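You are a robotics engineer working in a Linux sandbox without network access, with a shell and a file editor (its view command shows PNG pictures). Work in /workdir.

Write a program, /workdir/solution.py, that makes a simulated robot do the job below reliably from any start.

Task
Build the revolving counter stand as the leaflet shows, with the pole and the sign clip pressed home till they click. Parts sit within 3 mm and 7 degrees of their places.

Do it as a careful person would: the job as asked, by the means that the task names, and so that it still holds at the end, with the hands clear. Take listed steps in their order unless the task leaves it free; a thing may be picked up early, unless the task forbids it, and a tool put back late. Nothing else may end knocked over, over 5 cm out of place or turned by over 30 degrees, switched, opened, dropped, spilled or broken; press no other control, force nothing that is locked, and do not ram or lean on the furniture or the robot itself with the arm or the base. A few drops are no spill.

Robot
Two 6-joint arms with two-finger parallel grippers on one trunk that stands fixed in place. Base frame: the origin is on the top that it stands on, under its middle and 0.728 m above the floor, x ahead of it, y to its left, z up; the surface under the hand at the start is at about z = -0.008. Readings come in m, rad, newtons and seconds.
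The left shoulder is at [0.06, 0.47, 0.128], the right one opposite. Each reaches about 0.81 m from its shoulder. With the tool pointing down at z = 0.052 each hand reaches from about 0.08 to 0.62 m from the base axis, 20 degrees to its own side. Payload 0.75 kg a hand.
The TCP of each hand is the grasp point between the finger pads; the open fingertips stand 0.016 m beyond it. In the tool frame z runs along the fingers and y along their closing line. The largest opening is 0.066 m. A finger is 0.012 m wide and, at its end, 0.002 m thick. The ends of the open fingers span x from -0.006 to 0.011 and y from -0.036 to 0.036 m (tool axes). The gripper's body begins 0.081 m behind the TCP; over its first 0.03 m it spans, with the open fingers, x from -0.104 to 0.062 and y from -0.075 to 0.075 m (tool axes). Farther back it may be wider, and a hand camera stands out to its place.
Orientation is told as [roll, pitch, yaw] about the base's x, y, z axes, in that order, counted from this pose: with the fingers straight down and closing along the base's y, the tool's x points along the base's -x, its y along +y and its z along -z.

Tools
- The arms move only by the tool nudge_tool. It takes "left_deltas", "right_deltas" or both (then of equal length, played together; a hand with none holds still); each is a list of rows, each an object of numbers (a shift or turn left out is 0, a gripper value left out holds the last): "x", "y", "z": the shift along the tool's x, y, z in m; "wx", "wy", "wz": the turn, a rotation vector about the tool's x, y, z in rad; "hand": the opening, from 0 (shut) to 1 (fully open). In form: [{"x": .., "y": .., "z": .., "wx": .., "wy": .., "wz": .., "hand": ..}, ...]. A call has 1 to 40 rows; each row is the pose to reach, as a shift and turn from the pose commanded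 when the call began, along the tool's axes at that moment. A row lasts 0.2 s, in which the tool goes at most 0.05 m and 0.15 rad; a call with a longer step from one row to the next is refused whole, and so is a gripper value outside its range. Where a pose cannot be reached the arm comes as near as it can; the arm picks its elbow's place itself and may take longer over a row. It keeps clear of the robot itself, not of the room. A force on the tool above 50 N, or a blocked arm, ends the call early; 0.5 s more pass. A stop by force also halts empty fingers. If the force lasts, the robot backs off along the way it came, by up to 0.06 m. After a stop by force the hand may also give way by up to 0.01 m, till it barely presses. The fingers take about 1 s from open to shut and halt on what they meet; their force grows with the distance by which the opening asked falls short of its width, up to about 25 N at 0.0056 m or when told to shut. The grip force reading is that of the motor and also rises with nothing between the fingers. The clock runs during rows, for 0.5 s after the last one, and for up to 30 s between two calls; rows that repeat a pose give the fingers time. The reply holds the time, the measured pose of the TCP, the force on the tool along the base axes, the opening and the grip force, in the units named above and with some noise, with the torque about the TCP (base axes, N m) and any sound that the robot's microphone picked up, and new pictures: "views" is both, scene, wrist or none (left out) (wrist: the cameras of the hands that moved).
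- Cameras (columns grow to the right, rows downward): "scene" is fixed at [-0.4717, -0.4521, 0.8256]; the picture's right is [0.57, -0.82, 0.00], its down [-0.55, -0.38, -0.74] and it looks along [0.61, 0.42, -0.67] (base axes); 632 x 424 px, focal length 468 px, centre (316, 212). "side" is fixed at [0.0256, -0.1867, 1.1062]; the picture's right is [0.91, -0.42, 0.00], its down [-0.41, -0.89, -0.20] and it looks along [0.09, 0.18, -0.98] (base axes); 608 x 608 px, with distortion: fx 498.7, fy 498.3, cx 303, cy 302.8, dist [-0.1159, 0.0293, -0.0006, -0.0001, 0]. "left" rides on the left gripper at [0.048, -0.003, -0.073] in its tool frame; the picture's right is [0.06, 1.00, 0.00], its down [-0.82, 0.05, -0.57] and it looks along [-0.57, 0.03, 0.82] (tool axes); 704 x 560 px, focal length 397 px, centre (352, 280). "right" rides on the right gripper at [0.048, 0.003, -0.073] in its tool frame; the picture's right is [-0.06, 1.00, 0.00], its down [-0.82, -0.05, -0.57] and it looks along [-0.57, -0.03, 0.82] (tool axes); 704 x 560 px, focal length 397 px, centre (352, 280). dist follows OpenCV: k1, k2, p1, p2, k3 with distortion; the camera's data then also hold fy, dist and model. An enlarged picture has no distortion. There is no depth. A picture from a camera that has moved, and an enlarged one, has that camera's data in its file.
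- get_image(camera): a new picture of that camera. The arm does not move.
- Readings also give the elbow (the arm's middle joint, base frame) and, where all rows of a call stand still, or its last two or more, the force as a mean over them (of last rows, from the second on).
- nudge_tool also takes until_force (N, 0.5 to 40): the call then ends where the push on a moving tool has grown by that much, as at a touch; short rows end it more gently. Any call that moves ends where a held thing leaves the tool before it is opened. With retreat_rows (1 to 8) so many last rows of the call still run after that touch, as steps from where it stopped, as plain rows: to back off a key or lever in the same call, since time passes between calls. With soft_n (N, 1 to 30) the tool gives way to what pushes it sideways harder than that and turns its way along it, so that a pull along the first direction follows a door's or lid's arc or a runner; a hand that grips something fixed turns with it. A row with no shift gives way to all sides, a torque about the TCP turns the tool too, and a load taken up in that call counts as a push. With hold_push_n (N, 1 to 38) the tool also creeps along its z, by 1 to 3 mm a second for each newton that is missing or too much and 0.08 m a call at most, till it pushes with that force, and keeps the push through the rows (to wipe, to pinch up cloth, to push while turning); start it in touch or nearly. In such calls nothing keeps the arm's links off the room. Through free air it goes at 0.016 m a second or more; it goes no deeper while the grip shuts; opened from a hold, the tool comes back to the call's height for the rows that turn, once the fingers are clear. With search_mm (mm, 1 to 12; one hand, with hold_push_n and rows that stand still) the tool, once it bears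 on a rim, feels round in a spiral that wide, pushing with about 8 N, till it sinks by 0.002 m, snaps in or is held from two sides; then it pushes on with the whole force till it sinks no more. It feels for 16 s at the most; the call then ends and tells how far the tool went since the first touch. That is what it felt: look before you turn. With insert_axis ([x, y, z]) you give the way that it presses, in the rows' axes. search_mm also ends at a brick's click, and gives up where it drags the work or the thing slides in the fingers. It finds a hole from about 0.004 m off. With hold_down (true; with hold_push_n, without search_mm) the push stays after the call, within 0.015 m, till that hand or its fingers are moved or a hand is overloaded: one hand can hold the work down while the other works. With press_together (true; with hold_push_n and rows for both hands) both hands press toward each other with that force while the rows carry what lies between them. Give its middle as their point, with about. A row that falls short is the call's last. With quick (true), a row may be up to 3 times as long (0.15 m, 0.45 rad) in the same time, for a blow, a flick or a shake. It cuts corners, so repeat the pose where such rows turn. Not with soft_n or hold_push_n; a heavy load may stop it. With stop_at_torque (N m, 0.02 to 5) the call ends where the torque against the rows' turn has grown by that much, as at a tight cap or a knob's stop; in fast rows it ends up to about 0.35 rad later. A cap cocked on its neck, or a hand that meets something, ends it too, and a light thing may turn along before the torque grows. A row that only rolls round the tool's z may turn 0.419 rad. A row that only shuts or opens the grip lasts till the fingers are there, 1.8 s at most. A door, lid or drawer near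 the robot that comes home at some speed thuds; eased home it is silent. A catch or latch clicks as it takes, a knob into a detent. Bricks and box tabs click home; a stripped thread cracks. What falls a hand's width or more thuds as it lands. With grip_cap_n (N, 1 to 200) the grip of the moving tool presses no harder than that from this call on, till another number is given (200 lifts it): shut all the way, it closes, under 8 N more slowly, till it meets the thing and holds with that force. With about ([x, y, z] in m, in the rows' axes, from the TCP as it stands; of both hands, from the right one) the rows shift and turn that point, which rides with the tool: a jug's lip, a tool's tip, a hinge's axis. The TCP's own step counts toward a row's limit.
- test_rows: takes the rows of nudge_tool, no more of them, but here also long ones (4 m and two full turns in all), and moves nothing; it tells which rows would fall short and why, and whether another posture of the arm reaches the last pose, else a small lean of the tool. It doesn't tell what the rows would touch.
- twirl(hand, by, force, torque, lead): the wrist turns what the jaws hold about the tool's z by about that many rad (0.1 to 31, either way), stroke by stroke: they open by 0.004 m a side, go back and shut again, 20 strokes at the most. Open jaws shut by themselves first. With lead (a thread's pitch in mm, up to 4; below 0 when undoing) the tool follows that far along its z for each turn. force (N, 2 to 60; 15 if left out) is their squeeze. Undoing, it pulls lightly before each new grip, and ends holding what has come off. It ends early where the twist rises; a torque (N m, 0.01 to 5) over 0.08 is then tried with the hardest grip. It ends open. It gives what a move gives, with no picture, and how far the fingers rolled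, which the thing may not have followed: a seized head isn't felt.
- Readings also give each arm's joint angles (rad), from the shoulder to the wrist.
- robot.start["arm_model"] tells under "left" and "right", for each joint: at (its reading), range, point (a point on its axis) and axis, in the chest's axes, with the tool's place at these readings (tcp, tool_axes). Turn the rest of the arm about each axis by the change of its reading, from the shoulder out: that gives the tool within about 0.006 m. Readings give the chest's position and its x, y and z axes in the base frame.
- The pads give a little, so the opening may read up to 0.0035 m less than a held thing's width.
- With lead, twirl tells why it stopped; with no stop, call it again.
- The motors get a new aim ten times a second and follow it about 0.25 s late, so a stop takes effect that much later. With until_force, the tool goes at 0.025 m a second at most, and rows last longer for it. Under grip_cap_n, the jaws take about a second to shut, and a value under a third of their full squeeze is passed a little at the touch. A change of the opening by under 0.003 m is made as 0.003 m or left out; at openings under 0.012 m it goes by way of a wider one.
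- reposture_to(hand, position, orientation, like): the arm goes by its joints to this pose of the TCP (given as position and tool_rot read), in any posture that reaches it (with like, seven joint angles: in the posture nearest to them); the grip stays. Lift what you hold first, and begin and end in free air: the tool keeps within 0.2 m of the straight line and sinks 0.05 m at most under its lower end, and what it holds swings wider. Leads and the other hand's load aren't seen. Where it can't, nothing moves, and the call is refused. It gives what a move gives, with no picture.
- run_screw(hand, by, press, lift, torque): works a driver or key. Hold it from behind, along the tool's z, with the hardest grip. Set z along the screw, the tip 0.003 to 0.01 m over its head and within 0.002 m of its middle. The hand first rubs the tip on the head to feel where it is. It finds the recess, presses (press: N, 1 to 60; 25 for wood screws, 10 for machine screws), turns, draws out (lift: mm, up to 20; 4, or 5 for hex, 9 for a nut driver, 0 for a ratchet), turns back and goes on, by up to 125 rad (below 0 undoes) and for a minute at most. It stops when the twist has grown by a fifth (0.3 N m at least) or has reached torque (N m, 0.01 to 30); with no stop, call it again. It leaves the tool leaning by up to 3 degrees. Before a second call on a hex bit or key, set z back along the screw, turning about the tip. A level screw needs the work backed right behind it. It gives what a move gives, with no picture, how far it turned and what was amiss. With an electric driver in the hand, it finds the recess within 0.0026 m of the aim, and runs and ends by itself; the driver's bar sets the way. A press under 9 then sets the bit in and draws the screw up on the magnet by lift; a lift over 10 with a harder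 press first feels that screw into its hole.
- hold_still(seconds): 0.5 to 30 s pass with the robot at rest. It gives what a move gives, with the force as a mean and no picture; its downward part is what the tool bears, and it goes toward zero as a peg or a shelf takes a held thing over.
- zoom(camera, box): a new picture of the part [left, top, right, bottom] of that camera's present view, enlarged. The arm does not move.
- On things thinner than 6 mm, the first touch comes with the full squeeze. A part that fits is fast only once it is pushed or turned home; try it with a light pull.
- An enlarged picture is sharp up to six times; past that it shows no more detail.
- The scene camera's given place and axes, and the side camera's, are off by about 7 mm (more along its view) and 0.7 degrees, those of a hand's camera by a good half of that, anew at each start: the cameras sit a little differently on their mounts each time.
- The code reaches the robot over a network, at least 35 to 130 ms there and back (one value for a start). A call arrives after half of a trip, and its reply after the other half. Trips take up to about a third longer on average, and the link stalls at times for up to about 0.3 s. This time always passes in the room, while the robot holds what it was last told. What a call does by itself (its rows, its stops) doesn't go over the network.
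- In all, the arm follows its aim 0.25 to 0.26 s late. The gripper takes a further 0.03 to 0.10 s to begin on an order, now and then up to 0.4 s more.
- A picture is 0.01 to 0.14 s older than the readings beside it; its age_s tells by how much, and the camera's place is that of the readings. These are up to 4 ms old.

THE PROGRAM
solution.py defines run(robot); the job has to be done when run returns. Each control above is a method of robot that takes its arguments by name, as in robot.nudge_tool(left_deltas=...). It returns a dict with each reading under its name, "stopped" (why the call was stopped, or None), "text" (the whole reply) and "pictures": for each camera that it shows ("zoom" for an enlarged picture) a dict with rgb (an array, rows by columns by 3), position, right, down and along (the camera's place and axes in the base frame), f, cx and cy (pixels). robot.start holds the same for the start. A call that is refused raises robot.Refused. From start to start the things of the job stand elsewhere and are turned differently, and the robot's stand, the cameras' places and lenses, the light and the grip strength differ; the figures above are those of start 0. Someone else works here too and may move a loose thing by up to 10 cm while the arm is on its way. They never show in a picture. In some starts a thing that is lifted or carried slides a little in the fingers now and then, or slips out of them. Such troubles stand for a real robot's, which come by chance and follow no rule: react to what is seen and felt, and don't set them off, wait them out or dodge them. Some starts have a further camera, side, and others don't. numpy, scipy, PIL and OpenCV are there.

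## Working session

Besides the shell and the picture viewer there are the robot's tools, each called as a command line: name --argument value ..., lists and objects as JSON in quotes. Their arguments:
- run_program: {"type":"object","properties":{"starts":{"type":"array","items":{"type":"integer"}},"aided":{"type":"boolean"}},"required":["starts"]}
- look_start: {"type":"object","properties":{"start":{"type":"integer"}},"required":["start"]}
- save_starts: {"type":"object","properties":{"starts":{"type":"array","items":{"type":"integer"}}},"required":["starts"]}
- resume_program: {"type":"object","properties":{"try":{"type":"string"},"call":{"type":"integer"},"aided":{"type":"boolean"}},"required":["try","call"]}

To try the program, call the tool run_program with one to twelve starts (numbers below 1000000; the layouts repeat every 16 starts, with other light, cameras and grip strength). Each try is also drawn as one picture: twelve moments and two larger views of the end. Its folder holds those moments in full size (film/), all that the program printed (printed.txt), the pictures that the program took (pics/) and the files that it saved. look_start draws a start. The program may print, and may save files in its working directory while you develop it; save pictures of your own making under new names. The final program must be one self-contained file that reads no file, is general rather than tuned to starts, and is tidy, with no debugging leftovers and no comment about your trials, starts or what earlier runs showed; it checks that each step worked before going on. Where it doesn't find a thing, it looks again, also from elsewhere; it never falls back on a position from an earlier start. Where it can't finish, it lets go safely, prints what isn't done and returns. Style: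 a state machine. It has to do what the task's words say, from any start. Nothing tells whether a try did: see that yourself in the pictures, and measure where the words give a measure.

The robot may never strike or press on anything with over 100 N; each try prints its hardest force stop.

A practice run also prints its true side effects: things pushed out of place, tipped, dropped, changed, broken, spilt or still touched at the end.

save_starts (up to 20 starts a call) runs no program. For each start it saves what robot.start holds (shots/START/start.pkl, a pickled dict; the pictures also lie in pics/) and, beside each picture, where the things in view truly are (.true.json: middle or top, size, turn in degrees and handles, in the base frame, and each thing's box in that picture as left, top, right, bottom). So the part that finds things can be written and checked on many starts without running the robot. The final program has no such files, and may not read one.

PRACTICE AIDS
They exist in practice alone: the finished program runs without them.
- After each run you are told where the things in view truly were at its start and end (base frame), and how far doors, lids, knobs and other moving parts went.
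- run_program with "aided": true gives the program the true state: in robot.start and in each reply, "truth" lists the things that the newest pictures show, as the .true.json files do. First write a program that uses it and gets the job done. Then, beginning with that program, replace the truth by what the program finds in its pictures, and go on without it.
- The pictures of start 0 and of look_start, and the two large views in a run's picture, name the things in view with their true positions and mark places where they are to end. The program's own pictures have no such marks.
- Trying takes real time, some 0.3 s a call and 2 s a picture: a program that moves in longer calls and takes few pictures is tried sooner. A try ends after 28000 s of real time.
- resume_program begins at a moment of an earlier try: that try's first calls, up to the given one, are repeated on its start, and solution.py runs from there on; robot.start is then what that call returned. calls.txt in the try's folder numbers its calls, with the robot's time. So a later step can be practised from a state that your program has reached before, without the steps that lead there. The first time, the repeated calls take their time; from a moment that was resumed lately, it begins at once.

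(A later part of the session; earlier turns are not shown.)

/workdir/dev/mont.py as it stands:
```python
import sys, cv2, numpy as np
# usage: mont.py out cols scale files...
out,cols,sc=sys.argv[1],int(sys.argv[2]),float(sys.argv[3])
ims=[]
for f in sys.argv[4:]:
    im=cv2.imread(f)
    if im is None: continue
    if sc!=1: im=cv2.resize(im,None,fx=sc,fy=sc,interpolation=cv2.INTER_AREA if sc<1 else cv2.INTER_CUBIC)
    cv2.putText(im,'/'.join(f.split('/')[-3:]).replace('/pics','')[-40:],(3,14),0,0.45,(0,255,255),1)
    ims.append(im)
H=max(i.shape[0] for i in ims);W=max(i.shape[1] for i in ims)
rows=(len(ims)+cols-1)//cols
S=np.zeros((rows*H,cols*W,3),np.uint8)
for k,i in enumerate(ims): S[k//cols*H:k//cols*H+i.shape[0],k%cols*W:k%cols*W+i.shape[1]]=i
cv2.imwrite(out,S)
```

run_program --starts '[159,160,161,162,163,164,165,166,167,168,169,170]'

```text
start 159: the program ran to its end; ended at 439 s after 352 calls; force stops 0; side effects: none; picture: runs/041_start159/film.png
truly, at the start (base frame, m): cast stand foot middle [0.17, 0.07, 0.021], turned -76.0 degrees; bearing ring middle [0.003, 0.133, 0.001], turned -78.0 degrees; hook hub middle [0.107, 0.218, 0.009], turned -83.0 degrees; display hook middle [0.08, -0.157, 0.022], turned 4.0 degrees; display hook middle [0.084, -0.206, 0.022], turned 4.0 degrees; display hook middle [0.087, -0.256, 0.022], turned 4.0 degrees; display hook middle [0.091, -0.306, 0.022], turned 4.0 degrees; sign card middle [0.243, -0.26, 0.035], turned -86.0 degrees; stand pole middle [0.217, 0.249, 0.131], turned -86.0 degrees; sign clip middle [0.205, -0.094, 0.014], turned -119.0 degrees; leaflet middle [0.396, -0.258, 0.121], turned -89.0 degrees
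truly, at the end (base frame, m): cast stand foot middle [0.17, 0.07, 0.021], turned -76.0 degrees; bearing ring middle [0.169, 0.07, 0.197], turned -134.0 degrees; hook hub middle [0.17, 0.07, 0.217], turned 164.0 degrees; display hook middle [0.106, 0.087, 0.23], turned 164.0 degrees; display hook middle [0.187, 0.133, 0.23], turned 74.0 degrees; display hook middle [0.233, 0.052, 0.23], turned -16.0 degrees; display hook middle [0.152, 0.007, 0.23], turned -106.0 degrees; sign card middle [0.169, 0.07, 0.316], turned -106.0 degrees; stand pole middle [0.17, 0.07, 0.144], turned -108.0 degrees; sign clip middle [0.17, 0.07, 0.277], turned -106.0 degrees; leaflet middle [0.396, -0.258, 0.121], turned -89.0 degrees
The stand is built.

start 160: the program ran to its end; ended at 456 s after 355 calls; force stops 0; side effects: none; picture: runs/041_start160/film.png
truly, at the start (base frame, m): cast stand foot middle [0.186, 0.063, 0.016], turned -113.0 degrees; bearing ring middle [0.041, 0.188, -0.002], turned -108.0 degrees; hook hub middle [0.092, 0.336, 0.005], turned -42.0 degrees; display hook middle [0.087, -0.149, 0.016], turned -1.0 degrees; display hook middle [0.086, -0.194, 0.016], turned -1.0 degrees; display hook middle [0.085, -0.24, 0.016], turned -1.0 degrees; display hook middle [0.084, -0.285, 0.016], turned -1.0 degrees; sign card middle [0.244, -0.26, 0.028], turned -91.0 degrees; stand pole middle [0.266, 0.249, 0.115], turned -91.0 degrees; sign clip middle [0.164, -0.162, 0.01], turned -83.0 degrees; carton of carded spares middle [0.552, 0.533, 0.042], turned -95.0 degrees; leaflet middle [0.423, -0.351, 0.134], turned -101.0 degrees
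truly, at the end (base frame, m): cast stand foot middle [0.186, 0.063, 0.016], turned -113.0 degrees; bearing ring middle [0.186, 0.063, 0.175], turned -141.0 degrees; hook hub middle [0.185, 0.063, 0.193], turned 74.0 degrees; display hook middle [0.128, 0.08, 0.204], turned 164.0 degrees; display hook middle [0.202, 0.12, 0.204], turned 74.0 degrees; display hook middle [0.242, 0.047, 0.204], turned -16.0 degrees; display hook middle [0.168, 0.006, 0.204], turned -106.0 degrees; sign card middle [0.187, 0.063, 0.282], turned -107.0 degrees; stand pole middle [0.186, 0.063, 0.127], turned -122.0 degrees; sign clip middle [0.186, 0.063, 0.247], turned -107.0 degrees; leaflet middle [0.423, -0.351, 0.134], turned -101.0 degrees
The stand is built.

start 161: the program ran to its end; ended at 451 s after 358 calls; force stops 0; side effects: none; picture: runs/041_start161/film.png
truly, at the start (base frame, m): cast stand foot middle [0.156, 0.086, 0.016], turned -98.0 degrees; bearing ring middle [-0.004, 0.162, -0.003], turned -74.0 degrees; hook hub middle [0.026, 0.296, 0.004], turned -36.0 degrees; display hook middle [0.088, -0.159, 0.016], turned 7.0 degrees; display hook middle [0.093, -0.205, 0.016], turned 7.0 degrees; display hook middle [0.099, -0.252, 0.016], turned 7.0 degrees; display hook middle [0.105, -0.299, 0.016], turned 7.0 degrees; sign card middle [0.257, -0.25, 0.029], turned -83.0 degrees; stand pole middle [0.208, 0.258, 0.119], turned -83.0 degrees; sign clip middle [0.117, -0.089, 0.01], turned -99.0 degrees; leaflet middle [0.452, -0.208, 0.125], turned -92.0 degrees; carton of carded spares middle [0.451, 0.58, 0.04], turned -87.0 degrees
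truly, at the end (base frame, m): cast stand foot middle [0.156, 0.086, 0.016], turned -98.0 degrees; bearing ring middle [0.157, 0.086, 0.181], turned -107.0 degrees; hook hub middle [0.156, 0.086, 0.2], turned -13.0 degrees; display hook middle [0.095, 0.1, 0.212], turned 167.0 degrees; display hook middle [0.17, 0.146, 0.212], turned 77.0 degrees; display hook middle [0.216, 0.072, 0.212], turned -13.0 degrees; display hook middle [0.141, 0.026, 0.212], turned -103.0 degrees; sign card middle [0.157, 0.086, 0.293], turned -103.0 degrees; stand pole middle [0.156, 0.086, 0.131], turned -104.0 degrees; sign clip middle [0.156, 0.086, 0.256], turned -103.0 degrees; leaflet middle [0.452, -0.208, 0.125], turned -92.0 degrees
The stand is built.

start 162: the program ran to its end; ended at 450 s after 345 calls; force stops 0; side effects: none; picture: runs/041_start162/film.png
truly, at the start (base frame, m): cast stand foot middle [0.179, 0.067, 0.018], turned -81.0 degrees; bearing ring middle [0.135, 0.202, -0.001], turned -100.0 degrees; hook hub middle [0.074, 0.293, 0.006], turned -48.0 degrees; display hook middle [0.096, -0.158, 0.019], turned 0.0 degrees; display hook middle [0.096, -0.208, 0.019], turned 0.0 degrees; display hook middle [0.096, -0.257, 0.019], turned 0.0 degrees; display hook middle [0.097, -0.307, 0.019], turned 0.0 degrees; sign card middle [0.251, -0.272, 0.032], turned -90.0 degrees; stand pole middle [0.262, 0.238, 0.127], turned -90.0 degrees; sign clip middle [0.239, -0.094, 0.012], turned -110.0 degrees; leaflet middle [0.41, -0.336, 0.136], turned -84.0 degrees
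truly, at the end (base frame, m): cast stand foot middle [0.179, 0.067, 0.018], turned -81.0 degrees; bearing ring middle [0.179, 0.067, 0.193], turned -22.0 degrees; hook hub middle [0.178, 0.068, 0.213], turned 73.0 degrees; display hook middle [0.116, 0.087, 0.226], turned 163.0 degrees; display hook middle [0.198, 0.13, 0.226], turned 73.0 degrees; display hook middle [0.241, 0.049, 0.226], turned -17.0 degrees; display hook middle [0.159, 0.006, 0.227], turned -107.0 degrees; sign card middle [0.179, 0.067, 0.311], turned -107.0 degrees; stand pole middle [0.179, 0.067, 0.14], turned -113.0 degrees; sign clip middle [0.179, 0.067, 0.272], turned -107.0 degrees; leaflet middle [0.41, -0.336, 0.136], turned -84.0 degrees
The stand is built.

start 163: the program ran to its end; ended at 453 s after 361 calls; force stops 0; side effects: none; picture: runs/041_start163/film.png
truly, at the start (base frame, m): cast stand foot middle [0.132, 0.137, 0.015], turned -94.0 degrees; bearing ring middle [0.036, 0.291, -0.004], turned -119.0 degrees; hook hub middle [0.161, 0.297, 0.003], turned -42.0 degrees; display hook middle [0.076, -0.095, 0.016], turned -1.0 degrees; display hook middle [0.076, -0.143, 0.016], turned -1.0 degrees; display hook middle [0.075, -0.191, 0.016], turned -1.0 degrees; display hook middle [0.075, -0.239, 0.016], turned -1.0 degrees; sign card middle [0.232, -0.209, 0.028], turned -91.0 degrees; stand pole middle [0.248, 0.301, 0.121], turned -91.0 degrees; sign clip middle [0.169, -0.058, 0.009], turned -108.0 degrees; leaflet middle [0.426, -0.243, 0.123], turned -108.0 degrees
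truly, at the end (base frame, m): cast stand foot middle [0.132, 0.137, 0.015], turned -94.0 degrees; bearing ring middle [0.132, 0.136, 0.185], turned -160.0 degrees; hook hub middle [0.132, 0.136, 0.204], turned 80.0 degrees; display hook middle [0.069, 0.147, 0.216], turned 170.0 degrees; display hook middle [0.143, 0.199, 0.216], turned 80.0 degrees; display hook middle [0.194, 0.125, 0.216], turned -10.0 degrees; display hook middle [0.12, 0.074, 0.217], turned -100.0 degrees; sign card middle [0.131, 0.136, 0.299], turned -101.0 degrees; stand pole middle [0.132, 0.137, 0.134], turned -118.0 degrees; sign clip middle [0.132, 0.137, 0.262], turned -100.0 degrees; leaflet middle [0.426, -0.243, 0.123], turned -108.0 degrees
Setback: the bearing ring is not where it was
The stand is built.

start 164: the program ran to its end; ended at 527 s after 402 calls; force stops 0; side effects: none; picture: runs/041_start164/film.png
truly, at the start (base frame, m): cast stand foot middle [0.178, 0.032, 0.022], turned -105.0 degrees; bearing ring middle [0.042, 0.231, 0.002], turned -91.0 degrees; hook hub middle [0.141, 0.338, 0.01], turned -32.0 degrees; display hook middle [0.083, -0.161, 0.023], turned 2.0 degrees; display hook middle [0.085, -0.211, 0.023], turned 2.0 degrees; display hook middle [0.087, -0.261, 0.023], turned 2.0 degrees; display hook middle [0.089, -0.311, 0.023], turned 2.0 degrees; sign card middle [0.242, -0.269, 0.036], turned -88.0 degrees; stand pole middle [0.232, 0.241, 0.131], turned -88.0 degrees; sign clip middle [0.167, -0.138, 0.015], turned -101.0 degrees; leaflet middle [0.458, -0.222, 0.122], turned -75.0 degrees
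truly, at the end (base frame, m): cast stand foot middle [0.178, 0.032, 0.022], turned -105.0 degrees; bearing ring middle [0.179, 0.032, 0.198], turned 160.0 degrees; hook hub middle [0.178, 0.032, 0.217], turned 72.0 degrees; display hook middle [0.116, 0.052, 0.23], turned 162.0 degrees; display hook middle [0.198, 0.094, 0.231], turned 73.0 degrees; display hook middle [0.241, 0.012, 0.23], turned -18.0 degrees; display hook middle [0.159, -0.03, 0.232], turned -107.0 degrees; sign card middle [0.176, 0.031, 0.316], turned -109.0 degrees; stand pole middle [0.178, 0.032, 0.145], turned -105.0 degrees; sign clip middle [0.178, 0.032, 0.277], turned -109.0 degrees; leaflet middle [0.458, -0.222, 0.122], turned -75.0 degrees
Setback: the sign clip is not where it was
Setback: the sign clip is not where it was
Setback: the sign clip is not where it was
Setback: the sign clip is not where it was
Setback: the sign clip is not where it was
The stand is built.

start 165: the program ran to its end; ended at 462 s after 379 calls; force stops 0; side effects: none; picture: runs/041_start165/film.png
truly, at the start (base frame, m): cast stand foot middle [0.193, 0.031, 0.02], turned -128.0 degrees; bearing ring middle [0.123, 0.24, 0.002], turned -73.0 degrees; hook hub middle [0.1, 0.316, 0.009], turned -51.0 degrees; display hook middle [0.077, -0.158, 0.02], turned -5.0 degrees; display hook middle [0.073, -0.202, 0.02], turned -5.0 degrees; display hook middle [0.069, -0.247, 0.02], turned -5.0 degrees; display hook middle [0.065, -0.292, 0.02], turned -5.0 degrees; sign card middle [0.226, -0.279, 0.032], turned -95.0 degrees; stand pole middle [0.283, 0.228, 0.118], turned -95.0 degrees; sign clip middle [0.184, -0.127, 0.014], turned -79.0 degrees; leaflet middle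 [0.43, -0.136, 0.135], turned -98.0 degrees
truly, at the end (base frame, m): cast stand foot middle [0.193, 0.031, 0.02], turned -128.0 degrees; bearing ring middle [0.193, 0.03, 0.178], turned -137.0 degrees; hook hub middle [0.193, 0.03, 0.196], turned 74.0 degrees; display hook middle [0.136, 0.047, 0.208], turned 164.0 degrees; display hook middle [0.209, 0.087, 0.208], turned 74.0 degrees; display hook middle [0.249, 0.014, 0.208], turned -16.0 degrees; display hook middle [0.176, -0.026, 0.208], turned -106.0 degrees; sign card middle [0.192, 0.031, 0.285], turned -107.0 degrees; stand pole middle [0.193, 0.031, 0.13], turned -120.0 degrees; sign clip middle [0.193, 0.031, 0.25], turned -107.0 degrees; leaflet middle [0.43, -0.136, 0.135], turned -98.0 degrees
The stand is built.

start 166: the program ran to its end; ended at 467 s after 359 calls; force stops 0; side effects: none; picture: runs/041_start166/film.png
truly, at the start (base frame, m): cast stand foot middle [0.162, 0.101, 0.025], turned -84.0 degrees; bearing ring middle [0.013, 0.176, 0.005], turned -63.0 degrees; hook hub middle [0.199, 0.38, 0.013], turned -41.0 degrees; display hook middle [0.088, -0.142, 0.026], turned 4.0 degrees; display hook middle [0.092, -0.192, 0.026], turned 4.0 degrees; display hook middle [0.096, -0.243, 0.026], turned 4.0 degrees; display hook middle [0.099, -0.293, 0.026], turned 4.0 degrees; sign card middle [0.25, -0.246, 0.039], turned -86.0 degrees; stand pole middle [0.224, 0.264, 0.136], turned -86.0 degrees; sign clip middle [0.187, -0.076, 0.018], turned -83.0 degrees; leaflet middle [0.44, -0.166, 0.132], turned -92.0 degrees; carton of carded spares middle [0.481, 0.574, 0.105], turned -3.0 degrees
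truly, at the end (base frame, m): cast stand foot middle [0.161, 0.101, 0.025], turned -84.0 degrees; bearing ring middle [0.162, 0.101, 0.203], turned -103.0 degrees; hook hub middle [0.161, 0.102, 0.223], turned -104.0 degrees; display hook middle [0.097, 0.118, 0.236], turned 166.0 degrees; display hook middle [0.177, 0.166, 0.236], turned 76.0 degrees; display hook middle [0.226, 0.086, 0.236], turned -14.0 degrees; display hook middle [0.146, 0.037, 0.236], turned -104.0 degrees; sign card middle [0.162, 0.101, 0.323], turned -102.0 degrees; stand pole middle [0.161, 0.101, 0.149], turned -102.0 degrees; sign clip middle [0.161, 0.101, 0.284], turned -102.0 degrees; leaflet middle [0.44, -0.166, 0.132], turned -92.0 degrees
The stand is built.

start 167: the program ran to its end; ended at 464 s after 356 calls; force stops 0; side effects: none; picture: runs/041_start167/film.png
truly, at the start (base frame, m): cast stand foot middle [0.185, 0.078, 0.016], turned -101.0 degrees; bearing ring middle [-0.024, 0.156, -0.003], turned -61.0 degrees; hook hub middle [0.116, 0.281, 0.004], turned -68.0 degrees; display hook middle [0.061, -0.156, 0.016], turned -4.0 degrees; display hook middle [0.058, -0.202, 0.016], turned -4.0 degrees; display hook middle [0.055, -0.247, 0.016], turned -4.0 degrees; display hook middle [0.052, -0.293, 0.016], turned -4.0 degrees; sign card middle [0.212, -0.275, 0.028], turned -94.0 degrees; stand pole middle [0.257, 0.233, 0.116], turned -94.0 degrees; sign clip middle [0.334, -0.038, 0.009], turned -104.0 degrees; leaflet middle [0.409, -0.305, 0.118], turned -76.0 degrees; carton of carded spares middle [0.556, 0.504, 0.058], turned -98.0 degrees
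truly, at the end (base frame, m): cast stand foot middle [0.185, 0.078, 0.016], turned -101.0 degrees; bearing ring middle [0.185, 0.079, 0.176], turned -169.0 degrees; hook hub middle [0.185, 0.079, 0.194], turned 71.0 degrees; display hook middle [0.128, 0.098, 0.206], turned 161.0 degrees; display hook middle [0.205, 0.135, 0.206], turned 71.0 degrees; display hook middle [0.242, 0.059, 0.206], turned -19.0 degrees; display hook middle [0.167, 0.021, 0.207], turned -107.0 degrees; sign card middle [0.186, 0.078, 0.285], turned -109.0 degrees; stand pole middle [0.185, 0.078, 0.128], turned -120.0 degrees; sign clip middle [0.185, 0.078, 0.249], turned -109.0 degrees; leaflet middle [0.409, -0.305, 0.118], turned -76.0 degrees
The stand is built.

start 168: the program ran to its end; ended at 441 s after 368 calls; force stops 1, the hardest at 50 N; side effects: none; picture: runs/041_start168/film.png
truly, at the start (base frame, m): cast stand foot middle [0.181, 0.032, 0.025], turned -77.0 degrees; bearing ring middle [0.091, 0.199, 0.005], turned -94.0 degrees; hook hub middle [-0.007, 0.277, 0.012], turned -28.0 degrees; display hook middle [0.116, -0.152, 0.025], turned 6.0 degrees; display hook middle [0.121, -0.202, 0.025], turned 6.0 degrees; display hook middle [0.126, -0.252, 0.025], turned 6.0 degrees; display hook middle [0.131, -0.302, 0.025], turned 6.0 degrees; sign card middle [0.281, -0.251, 0.038], turned -84.0 degrees; stand pole middle [0.24, 0.258, 0.135], turned -84.0 degrees; sign clip middle [0.224, -0.152, 0.018], turned -97.0 degrees; leaflet middle [0.471, -0.282, 0.136], turned -79.0 degrees
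truly, at the end (base frame, m): cast stand foot middle [0.181, 0.032, 0.025], turned -77.0 degrees; bearing ring middle [0.181, 0.032, 0.202], turned -172.0 degrees; hook hub middle [0.18, 0.031, 0.222], turned 163.0 degrees; display hook middle [0.117, 0.051, 0.236], turned 163.0 degrees; display hook middle [0.2, 0.095, 0.236], turned 73.0 degrees; display hook middle [0.244, 0.012, 0.236], turned -17.0 degrees; display hook middle [0.16, -0.032, 0.236], turned -107.0 degrees; sign card middle [0.182, 0.031, 0.322], turned -109.0 degrees; stand pole middle [0.181, 0.032, 0.149], turned -102.0 degrees; sign clip middle [0.181, 0.032, 0.283], turned -109.0 degrees; leaflet middle [0.471, -0.282, 0.136], turned -79.0 degrees
While pressing, the right arm was stopped in row 5 (right hand): the force on the tool passed its limit at 50 N (the readings are from after the stop); the commanded pose is now the measured one
The stand is built.

start 169: the program ran to its end; ended at 502 s after 414 calls; force stops 4, the hardest at 56 N; side effects: none; picture: runs/041_start169/film.png
truly, at the start (base frame, m): cast stand foot middle [0.199, 0.068, 0.026], turned -80.0 degrees; bearing ring middle [0.052, 0.27, 0.005], turned -63.0 degrees; hook hub middle [0.213, 0.401, 0.013], turned -69.0 degrees; display hook middle [0.11, -0.123, 0.026], turned 3.0 degrees; display hook middle [0.113, -0.174, 0.026], turned 3.0 degrees; display hook middle [0.116, -0.225, 0.026], turned 3.0 degrees; display hook middle [0.119, -0.277, 0.026], turned 3.0 degrees; sign card middle [0.27, -0.231, 0.04], turned -87.0 degrees; stand pole middle [0.252, 0.279, 0.138], turned -87.0 degrees; sign clip middle [0.263, -0.095, 0.019], turned -83.0 degrees; leaflet middle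 [0.479, -0.074, 0.134], turned -74.0 degrees; carton of carded spares middle [0.515, 0.585, 0.046], turned -91.0 degrees
truly, at the end (base frame, m): cast stand foot middle [0.199, 0.068, 0.026], turned -80.0 degrees; bearing ring middle [0.199, 0.069, 0.206], turned -137.0 degrees; hook hub middle [0.199, 0.069, 0.227], turned -17.0 degrees; display hook middle [0.135, 0.088, 0.24], turned 163.0 degrees; display hook middle [0.22, 0.133, 0.24], turned 73.0 degrees; display hook middle [0.264, 0.049, 0.24], turned -17.0 degrees; display hook middle [0.179, 0.004, 0.24], turned -107.0 degrees; sign card middle [0.2, 0.067, 0.328], turned -107.0 degrees; stand pole middle [0.199, 0.068, 0.152], turned -119.0 degrees; sign clip middle [0.199, 0.068, 0.288], turned -107.0 degrees
While pressing, the right arm was stopped in row 5 (right hand): the force on the tool passed its limit at 50 N (the readings are from after the stop); the commanded pose is now the measured one
While pressing, the right arm was stopped in row 4 (right hand): the force on the tool passed its limit at 50 N (the readings are from after the stop); the commanded pose is now the measured one
While pressing, the right arm was stopped in row 4 (right hand): the force on the tool passed its limit at 50 N (the readings are from after the stop); the commanded pose is now the measured one
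While pressing, the right arm was stopped in row 4 (right hand): the force on the tool passed its limit at 56 N (the readings are from after the stop); the commanded pose is now the measured one
Setback: the sign clip does not click
The stand is built.

start 170: the program ran to its end; ended at 434 s after 351 calls; force stops 0; side effects: none; picture: runs/041_start170/film.png
truly, at the start (base frame, m): cast stand foot middle [0.165, -0.008, 0.02], turned -98.0 degrees; bearing ring middle [0.181, 0.207, 0.002], turned -72.0 degrees; hook hub middle [0.193, 0.329, 0.008], turned -93.0 degrees; display hook middle [0.08, -0.175, 0.02], turned -2.0 degrees; display hook middle [0.078, -0.22, 0.02], turned -2.0 degrees; display hook middle [0.076, -0.265, 0.02], turned -2.0 degrees; display hook middle [0.075, -0.311, 0.02], turned -2.0 degrees; sign card middle [0.234, -0.289, 0.032], turned -92.0 degrees; stand pole middle [0.265, 0.22, 0.119], turned -92.0 degrees; sign clip middle [0.222, -0.157, 0.014], turned -95.0 degrees; leaflet middle [0.465, -0.31, 0.137], turned -107.0 degrees
truly, at the end (base frame, m): cast stand foot middle [0.165, -0.008, 0.02], turned -98.0 degrees; bearing ring middle [0.165, -0.008, 0.179], turned 135.0 degrees; hook hub middle [0.164, -0.008, 0.197], turned -16.0 degrees; display hook middle [0.107, 0.009, 0.209], turned 164.0 degrees; display hook middle [0.181, 0.05, 0.209], turned 74.0 degrees; display hook middle [0.222, -0.024, 0.209], turned -16.0 degrees; display hook middle [0.147, -0.065, 0.209], turned -106.0 degrees; sign card middle [0.165, -0.007, 0.287], turned -105.0 degrees; stand pole middle [0.165, -0.008, 0.131], turned -115.0 degrees; sign clip middle [0.165, -0.008, 0.251], turned -105.0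 degrees; leaflet middle [0.465, -0.31, 0.137], turned -107.0 degrees
The stand is built.
```

```bash
cd /workdir/runs && ls 041_start164 041_start164/pics | head -20; ls 041_start164/pics | wc -l; sed -n 290,402p 041_start164/calls.txt | cut -c1-150
```

```text
041_start164:
calls.txt
film
film.png
pics
printed.txt
solution.py

041_start164/pics:
000_left.json
000_left.png
000_right.json
000_right.png
000_scene.json
000_scene.png
000_side.json
000_side.png
008_right.json
008_right.png
011_right.json
270
290 369.7 s get_image
291 371.2 s nudge_tool
292 371.3 s get_image
293 372.4 s nudge_tool
294 373.9 s nudge_tool
295 378.5 s nudge_tool
296 378.5 s get_image
297 384.0 s nudge_tool
298 384.1 s get_image
299 385.8 s nudge_tool
300 385.9 s get_image
301 387.0 s nudge_tool
302 388.5 s nudge_tool
303 393.1 s nudge_tool
304 393.1 s get_image
305 398.4 s nudge_tool
306 398.4 s get_image
307 400.2 s nudge_tool
308 400.2 s get_image
309 401.3 s nudge_tool
310 402.9 s nudge_tool
311 407.4 s nudge_tool
312 407.4 s get_image
313 410.1 s nudge_tool
314 410.1 s get_image
315 415.1 s nudge_tool
316 415.2 s get_image
317 416.9 s nudge_tool
318 417.0 s get_image
319 418.1 s nudge_tool
320 419.6 s nudge_tool
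321 424.6 s nudge_tool
322 424.6 s get_image
323 430.0 s nudge_tool
324 430.1 s get_image
325 431.8 s nudge_tool
326 431.9 s get_image
327 433.0 s nudge_tool
328 434.8 s nudge_tool
329 439.3 s nudge_tool
330 439.4 s get_image
331 443.6 s nudge_tool
332 443.6 s get_image
333 445.4 s nudge_tool
334 445.4 s get_image
335 447.0 s nudge_tool
336 448.1 s nudge_tool
337 450.1 s nudge_tool
338 450.1 s get_image
339 458.7 s nudge_tool
340 458.8 s get_image
341 465.4 s nudge_tool
342 465.4 s zoom
343 465.5 s zoom
344 467.4 s nudge_tool
345 467.4 s zoom
346 467.5 s zoom
347 469.6 s nudge_tool
348 470.4 s nudge_tool
349 471.1 s nudge_tool
350 471.9 s nudge_tool
351 472.6 s nudge_tool
352 473.6 s nudge_tool
353 474.4 s nudge_tool
354 475.2 s nudge_tool
355 476.0 s nudge_tool
356 476.7 s nudge_tool
357 477.5 s nudge_tool
358 478.2 s nudge_tool
359 479.2 s nudge_tool
360 480.8 s nudge_tool
361 480.8 s zoom
362 480.9 s zoom
363 484.2 s nudge_tool
364 489.2 s nudge_tool
365 489.3 s get_image
366 491.0 s nudge_tool
367 491.1 s get_image
368 492.4 s nudge_tool
369 493.1 s nudge_tool
370 494.3 s nudge_tool
371 496.2 s nudge_tool
372 496.3 s get_image
373 501.4 s nudge_tool
374 501.4 s get_image
375 504.1 s nudge_tool
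376 504.1 s zoom
377 504.2 s zoom
378 506.1 s nudge_tool
379 506.1 s zoom
380 506.2 s zoom
381 507.5 s nudge_tool
382 508.2 s nudge_tool
383 509.0 s nudge_tool
384 509.8 s nudge_tool
385 510.5 s nudge_tool
386 511.3 s nudge_tool
387 512.0 s nudge_tool
388 512.8 s nudge_tool
389 513.5 s nudge_tool
390 514.3 s nudge_tool
391 515.1 s nudge_tool
392 515.8 s nudge_tool
393 516.6 s nudge_tool
394 516.6 s get_image
395 517.5 s nudge_tool
396 518.3 s nudge_tool
397 519.5 s nudge_tool
398 521.1 s nudge_tool
399 521.1 s zoom
400 521.1 s zoom
401 524.3 s nudge_tool
402 527.3 s nudge_tool
```

```bash
cd /workdir/runs && sed -n 315,392p 041_start169/calls.txt | cut -c1-220
```

```text
315 389.7 s nudge_tool
316 390.5 s nudge_tool
317 391.2 s nudge_tool
318 392.8 s nudge_tool
319 394.4 s nudge_tool
320 396.2 s nudge_tool
321 396.2 s get_image
322 397.8 s nudge_tool
323 397.8 s get_image
324 399.1 s nudge_tool
325 400.3 s nudge_tool
326 402.3 s nudge_tool
327 402.3 s get_image
328 407.2 s nudge_tool
329 407.3 s get_image
330 410.0 s nudge_tool
331 410.1 s zoom
332 410.1 s zoom
333 411.9 s nudge_tool
334 412.0 s zoom
335 412.1 s zoom
336 413.4 s nudge_tool
337 414.2 s nudge_tool
338 415.0 s nudge_tool
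339 415.7 s nudge_tool
340 416.5 s nudge_tool
341 417.4 s nudge_tool
342 418.1 s nudge_tool
343 418.9 s nudge_tool
344 419.7 s nudge_tool
345 419.7 s get_image
346 421.6 s nudge_tool
347 423.4 s nudge_tool
348 425.2 s nudge_tool
349 427.1 s nudge_tool
350 428.5 s nudge_tool
351 429.9 s nudge_tool
352 431.1 s nudge_tool
353 432.4 s nudge_tool
354 433.2 s nudge_tool
355 435.0 s nudge_tool
356 435.0 s get_image
357 436.2 s reposture_to
358 438.5 s nudge_tool
359 439.3 s reposture_to
360 440.5 s nudge_tool
361 440.6 s get_image
362 443.1 s nudge_tool
363 443.1 s zoom
364 443.2 s zoom
365 445.1 s nudge_tool
366 445.1 s zoom
367 445.2 s zoom
368 446.5 s nudge_tool
369 447.5 s nudge_tool
370 448.3 s nudge_tool
371 449.0 s nudge_tool
372 449.8 s nudge_tool
373 450.6 s nudge_tool
374 451.3 s nudge_tool
375 452.1 s nudge_tool
376 452.9 s nudge_tool
377 452.9 s get_image
378 455.1 s nudge_tool
379 455.9 s nudge_tool
380 456.9 s nudge_tool
381 458.4 s nudge_tool
382 458.5 s zoom
383 458.5 s zoom
384 461.5 s nudge_tool
385 469.7 s nudge_tool
386 469.8 s get_image
387 471.1 s nudge_tool
388 471.2 s get_image
389 472.4 s nudge_tool
390 473.4 s nudge_tool
391 475.4 s nudge_tool
392 475.4 s get_image
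```

```bash
cd /workdir/dev && P=../runs/041_start164/pics; ls $P | grep png | tr '\n' ' ' | cut -c1200-; python3 mont.py m.png 3 0.8 $P/290_right.png $P/292_right.png $P/300_right.png $P/326_right.png $P/332_right.png $P/334_right.png; cat build.py; cat replay.py | head -80
```

```text
ng 298_right.png 300_zoom.png 301_zoom.png 303_zoom.png 304_zoom.png 318_right.png 322_zoom.png 323_zoom.png 327_right.png 329_right.png 333_right.png 335_right.png 337_right.png 342_right.png 344_right.png 346_right.png 350_right.png 352_right.png 355_right.png 357_right.png 361_right.png 363_right.png 365_right.png 370_right.png 372_right.png 374_right.png 378_right.png 380_right.png 383_zoom.png 384_zoom.png 386_zoom.png 387_zoom.png 402_zoom.png 403_zoom.png 406_right.png 409_right.png 414_right.png 416_right.png 418_zoom.png 419_zoom.png 421_zoom.png 422_zoom.png 436_right.png 442_zoom.png 443_zoom.png 
import glob,sys,os
os.chdir(os.path.dirname(os.path.abspath(__file__)))
src=''.join(open(f).read() for f in sorted(glob.glob('src/s*.py')))
open('final.py','w').write(src)
extra=''.join(open(f).read() for f in sys.argv[1:] if f!='final')
open('../solution.py','w').write(src if 'final' in sys.argv else src+extra+open('debug.py').read())
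compile(open('../solution.py').read(),'solution.py','exec'); print(len(src.splitlines()),'lines')
"""replay.py RUN : feed recorded replies to the current solution.py (pictures and moves in recorded order)"""
import sys,os,pickle,cv2,glob
rec=glob.glob(f'/workdir/runs/{sys.argv[1]}*/rec.pkl')[0]
start,log,_=pickle.load(open(rec,'rb'))
out='/workdir/dev/rp/'+sys.argv[1]; os.makedirs(out,exist_ok=True); os.chdir(out)
for f in glob.glob('*.jpg'): os.remove(f)
class Fake:
    Refused=ValueError
    def __init__(s): s.start=start; s.i=0
    def __getattr__(s,name):
        def call(**kw):
            if s.i>=min(len(log),int(os.environ.get("N",99999))): raise EOFError('end of record')
            n,k,r=log[s.i]; s.i+=1
            assert (n in('zoom','get_image'))==(name in('zoom','get_image')),(s.i,n,name)
            r=dict(r); P={a:{**p,'rgb':cv2.imread(os.path.dirname(rec)+'/'+p['rgb'])[...,::-1].copy()} for a,p in r['pictures'].items()}
            if P: p=list(P.values())[0]; P={'zoom':p,'left':p,'right':p}
            r['pictures']=P; return r
        return call
g={}; exec(compile(open('/workdir/solution.py').read(),'solution.py','exec'),g); g['DEV']['replay']=True; g['run'](Fake())[ WARN:0@0.030] global loadsave.cpp:275 findDecoder imread_('../runs/041_start164/pics/300_right.png'): can't open/read file: check file path/integrity
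[ WARN:0@0.030] global loadsave.cpp:275 findDecoder imread_('../runs/041_start164/pics/326_right.png'): can't open/read file: check file path/integrity
[ WARN:0@0.030] global loadsave.cpp:275 findDecoder imread_('../runs/041_start164/pics/332_right.png'): can't open/read file: check file path/integrity
[ WARN:0@0.030] global loadsave.cpp:275 findDecoder imread_('../runs/041_start164/pics/334_right.png'): can't open/read file: check file path/integrity
```

View /workdir/dev/m.png

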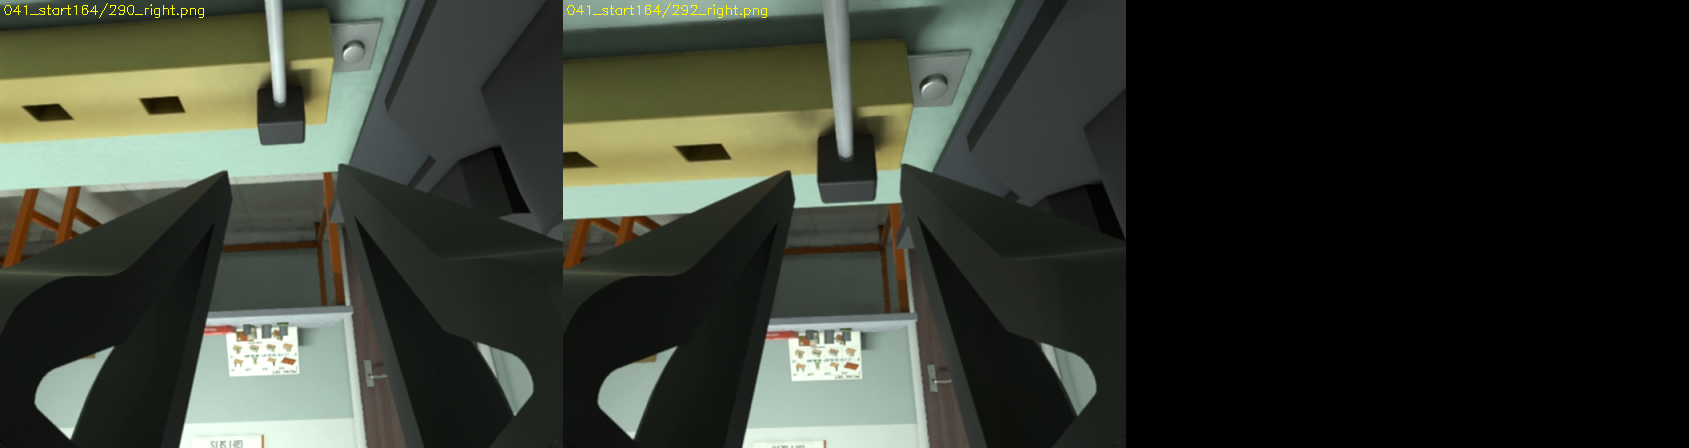

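```bash
cd /workdir/dev && P=../runs/041_start164/pics; python3 mont.py m.png 3 0.8 $P/327_right.png $P/329_right.png $P/337_right.png $P/357_right.png $P/378_right.png $P/380_right.png
```

```text
(no output)
```

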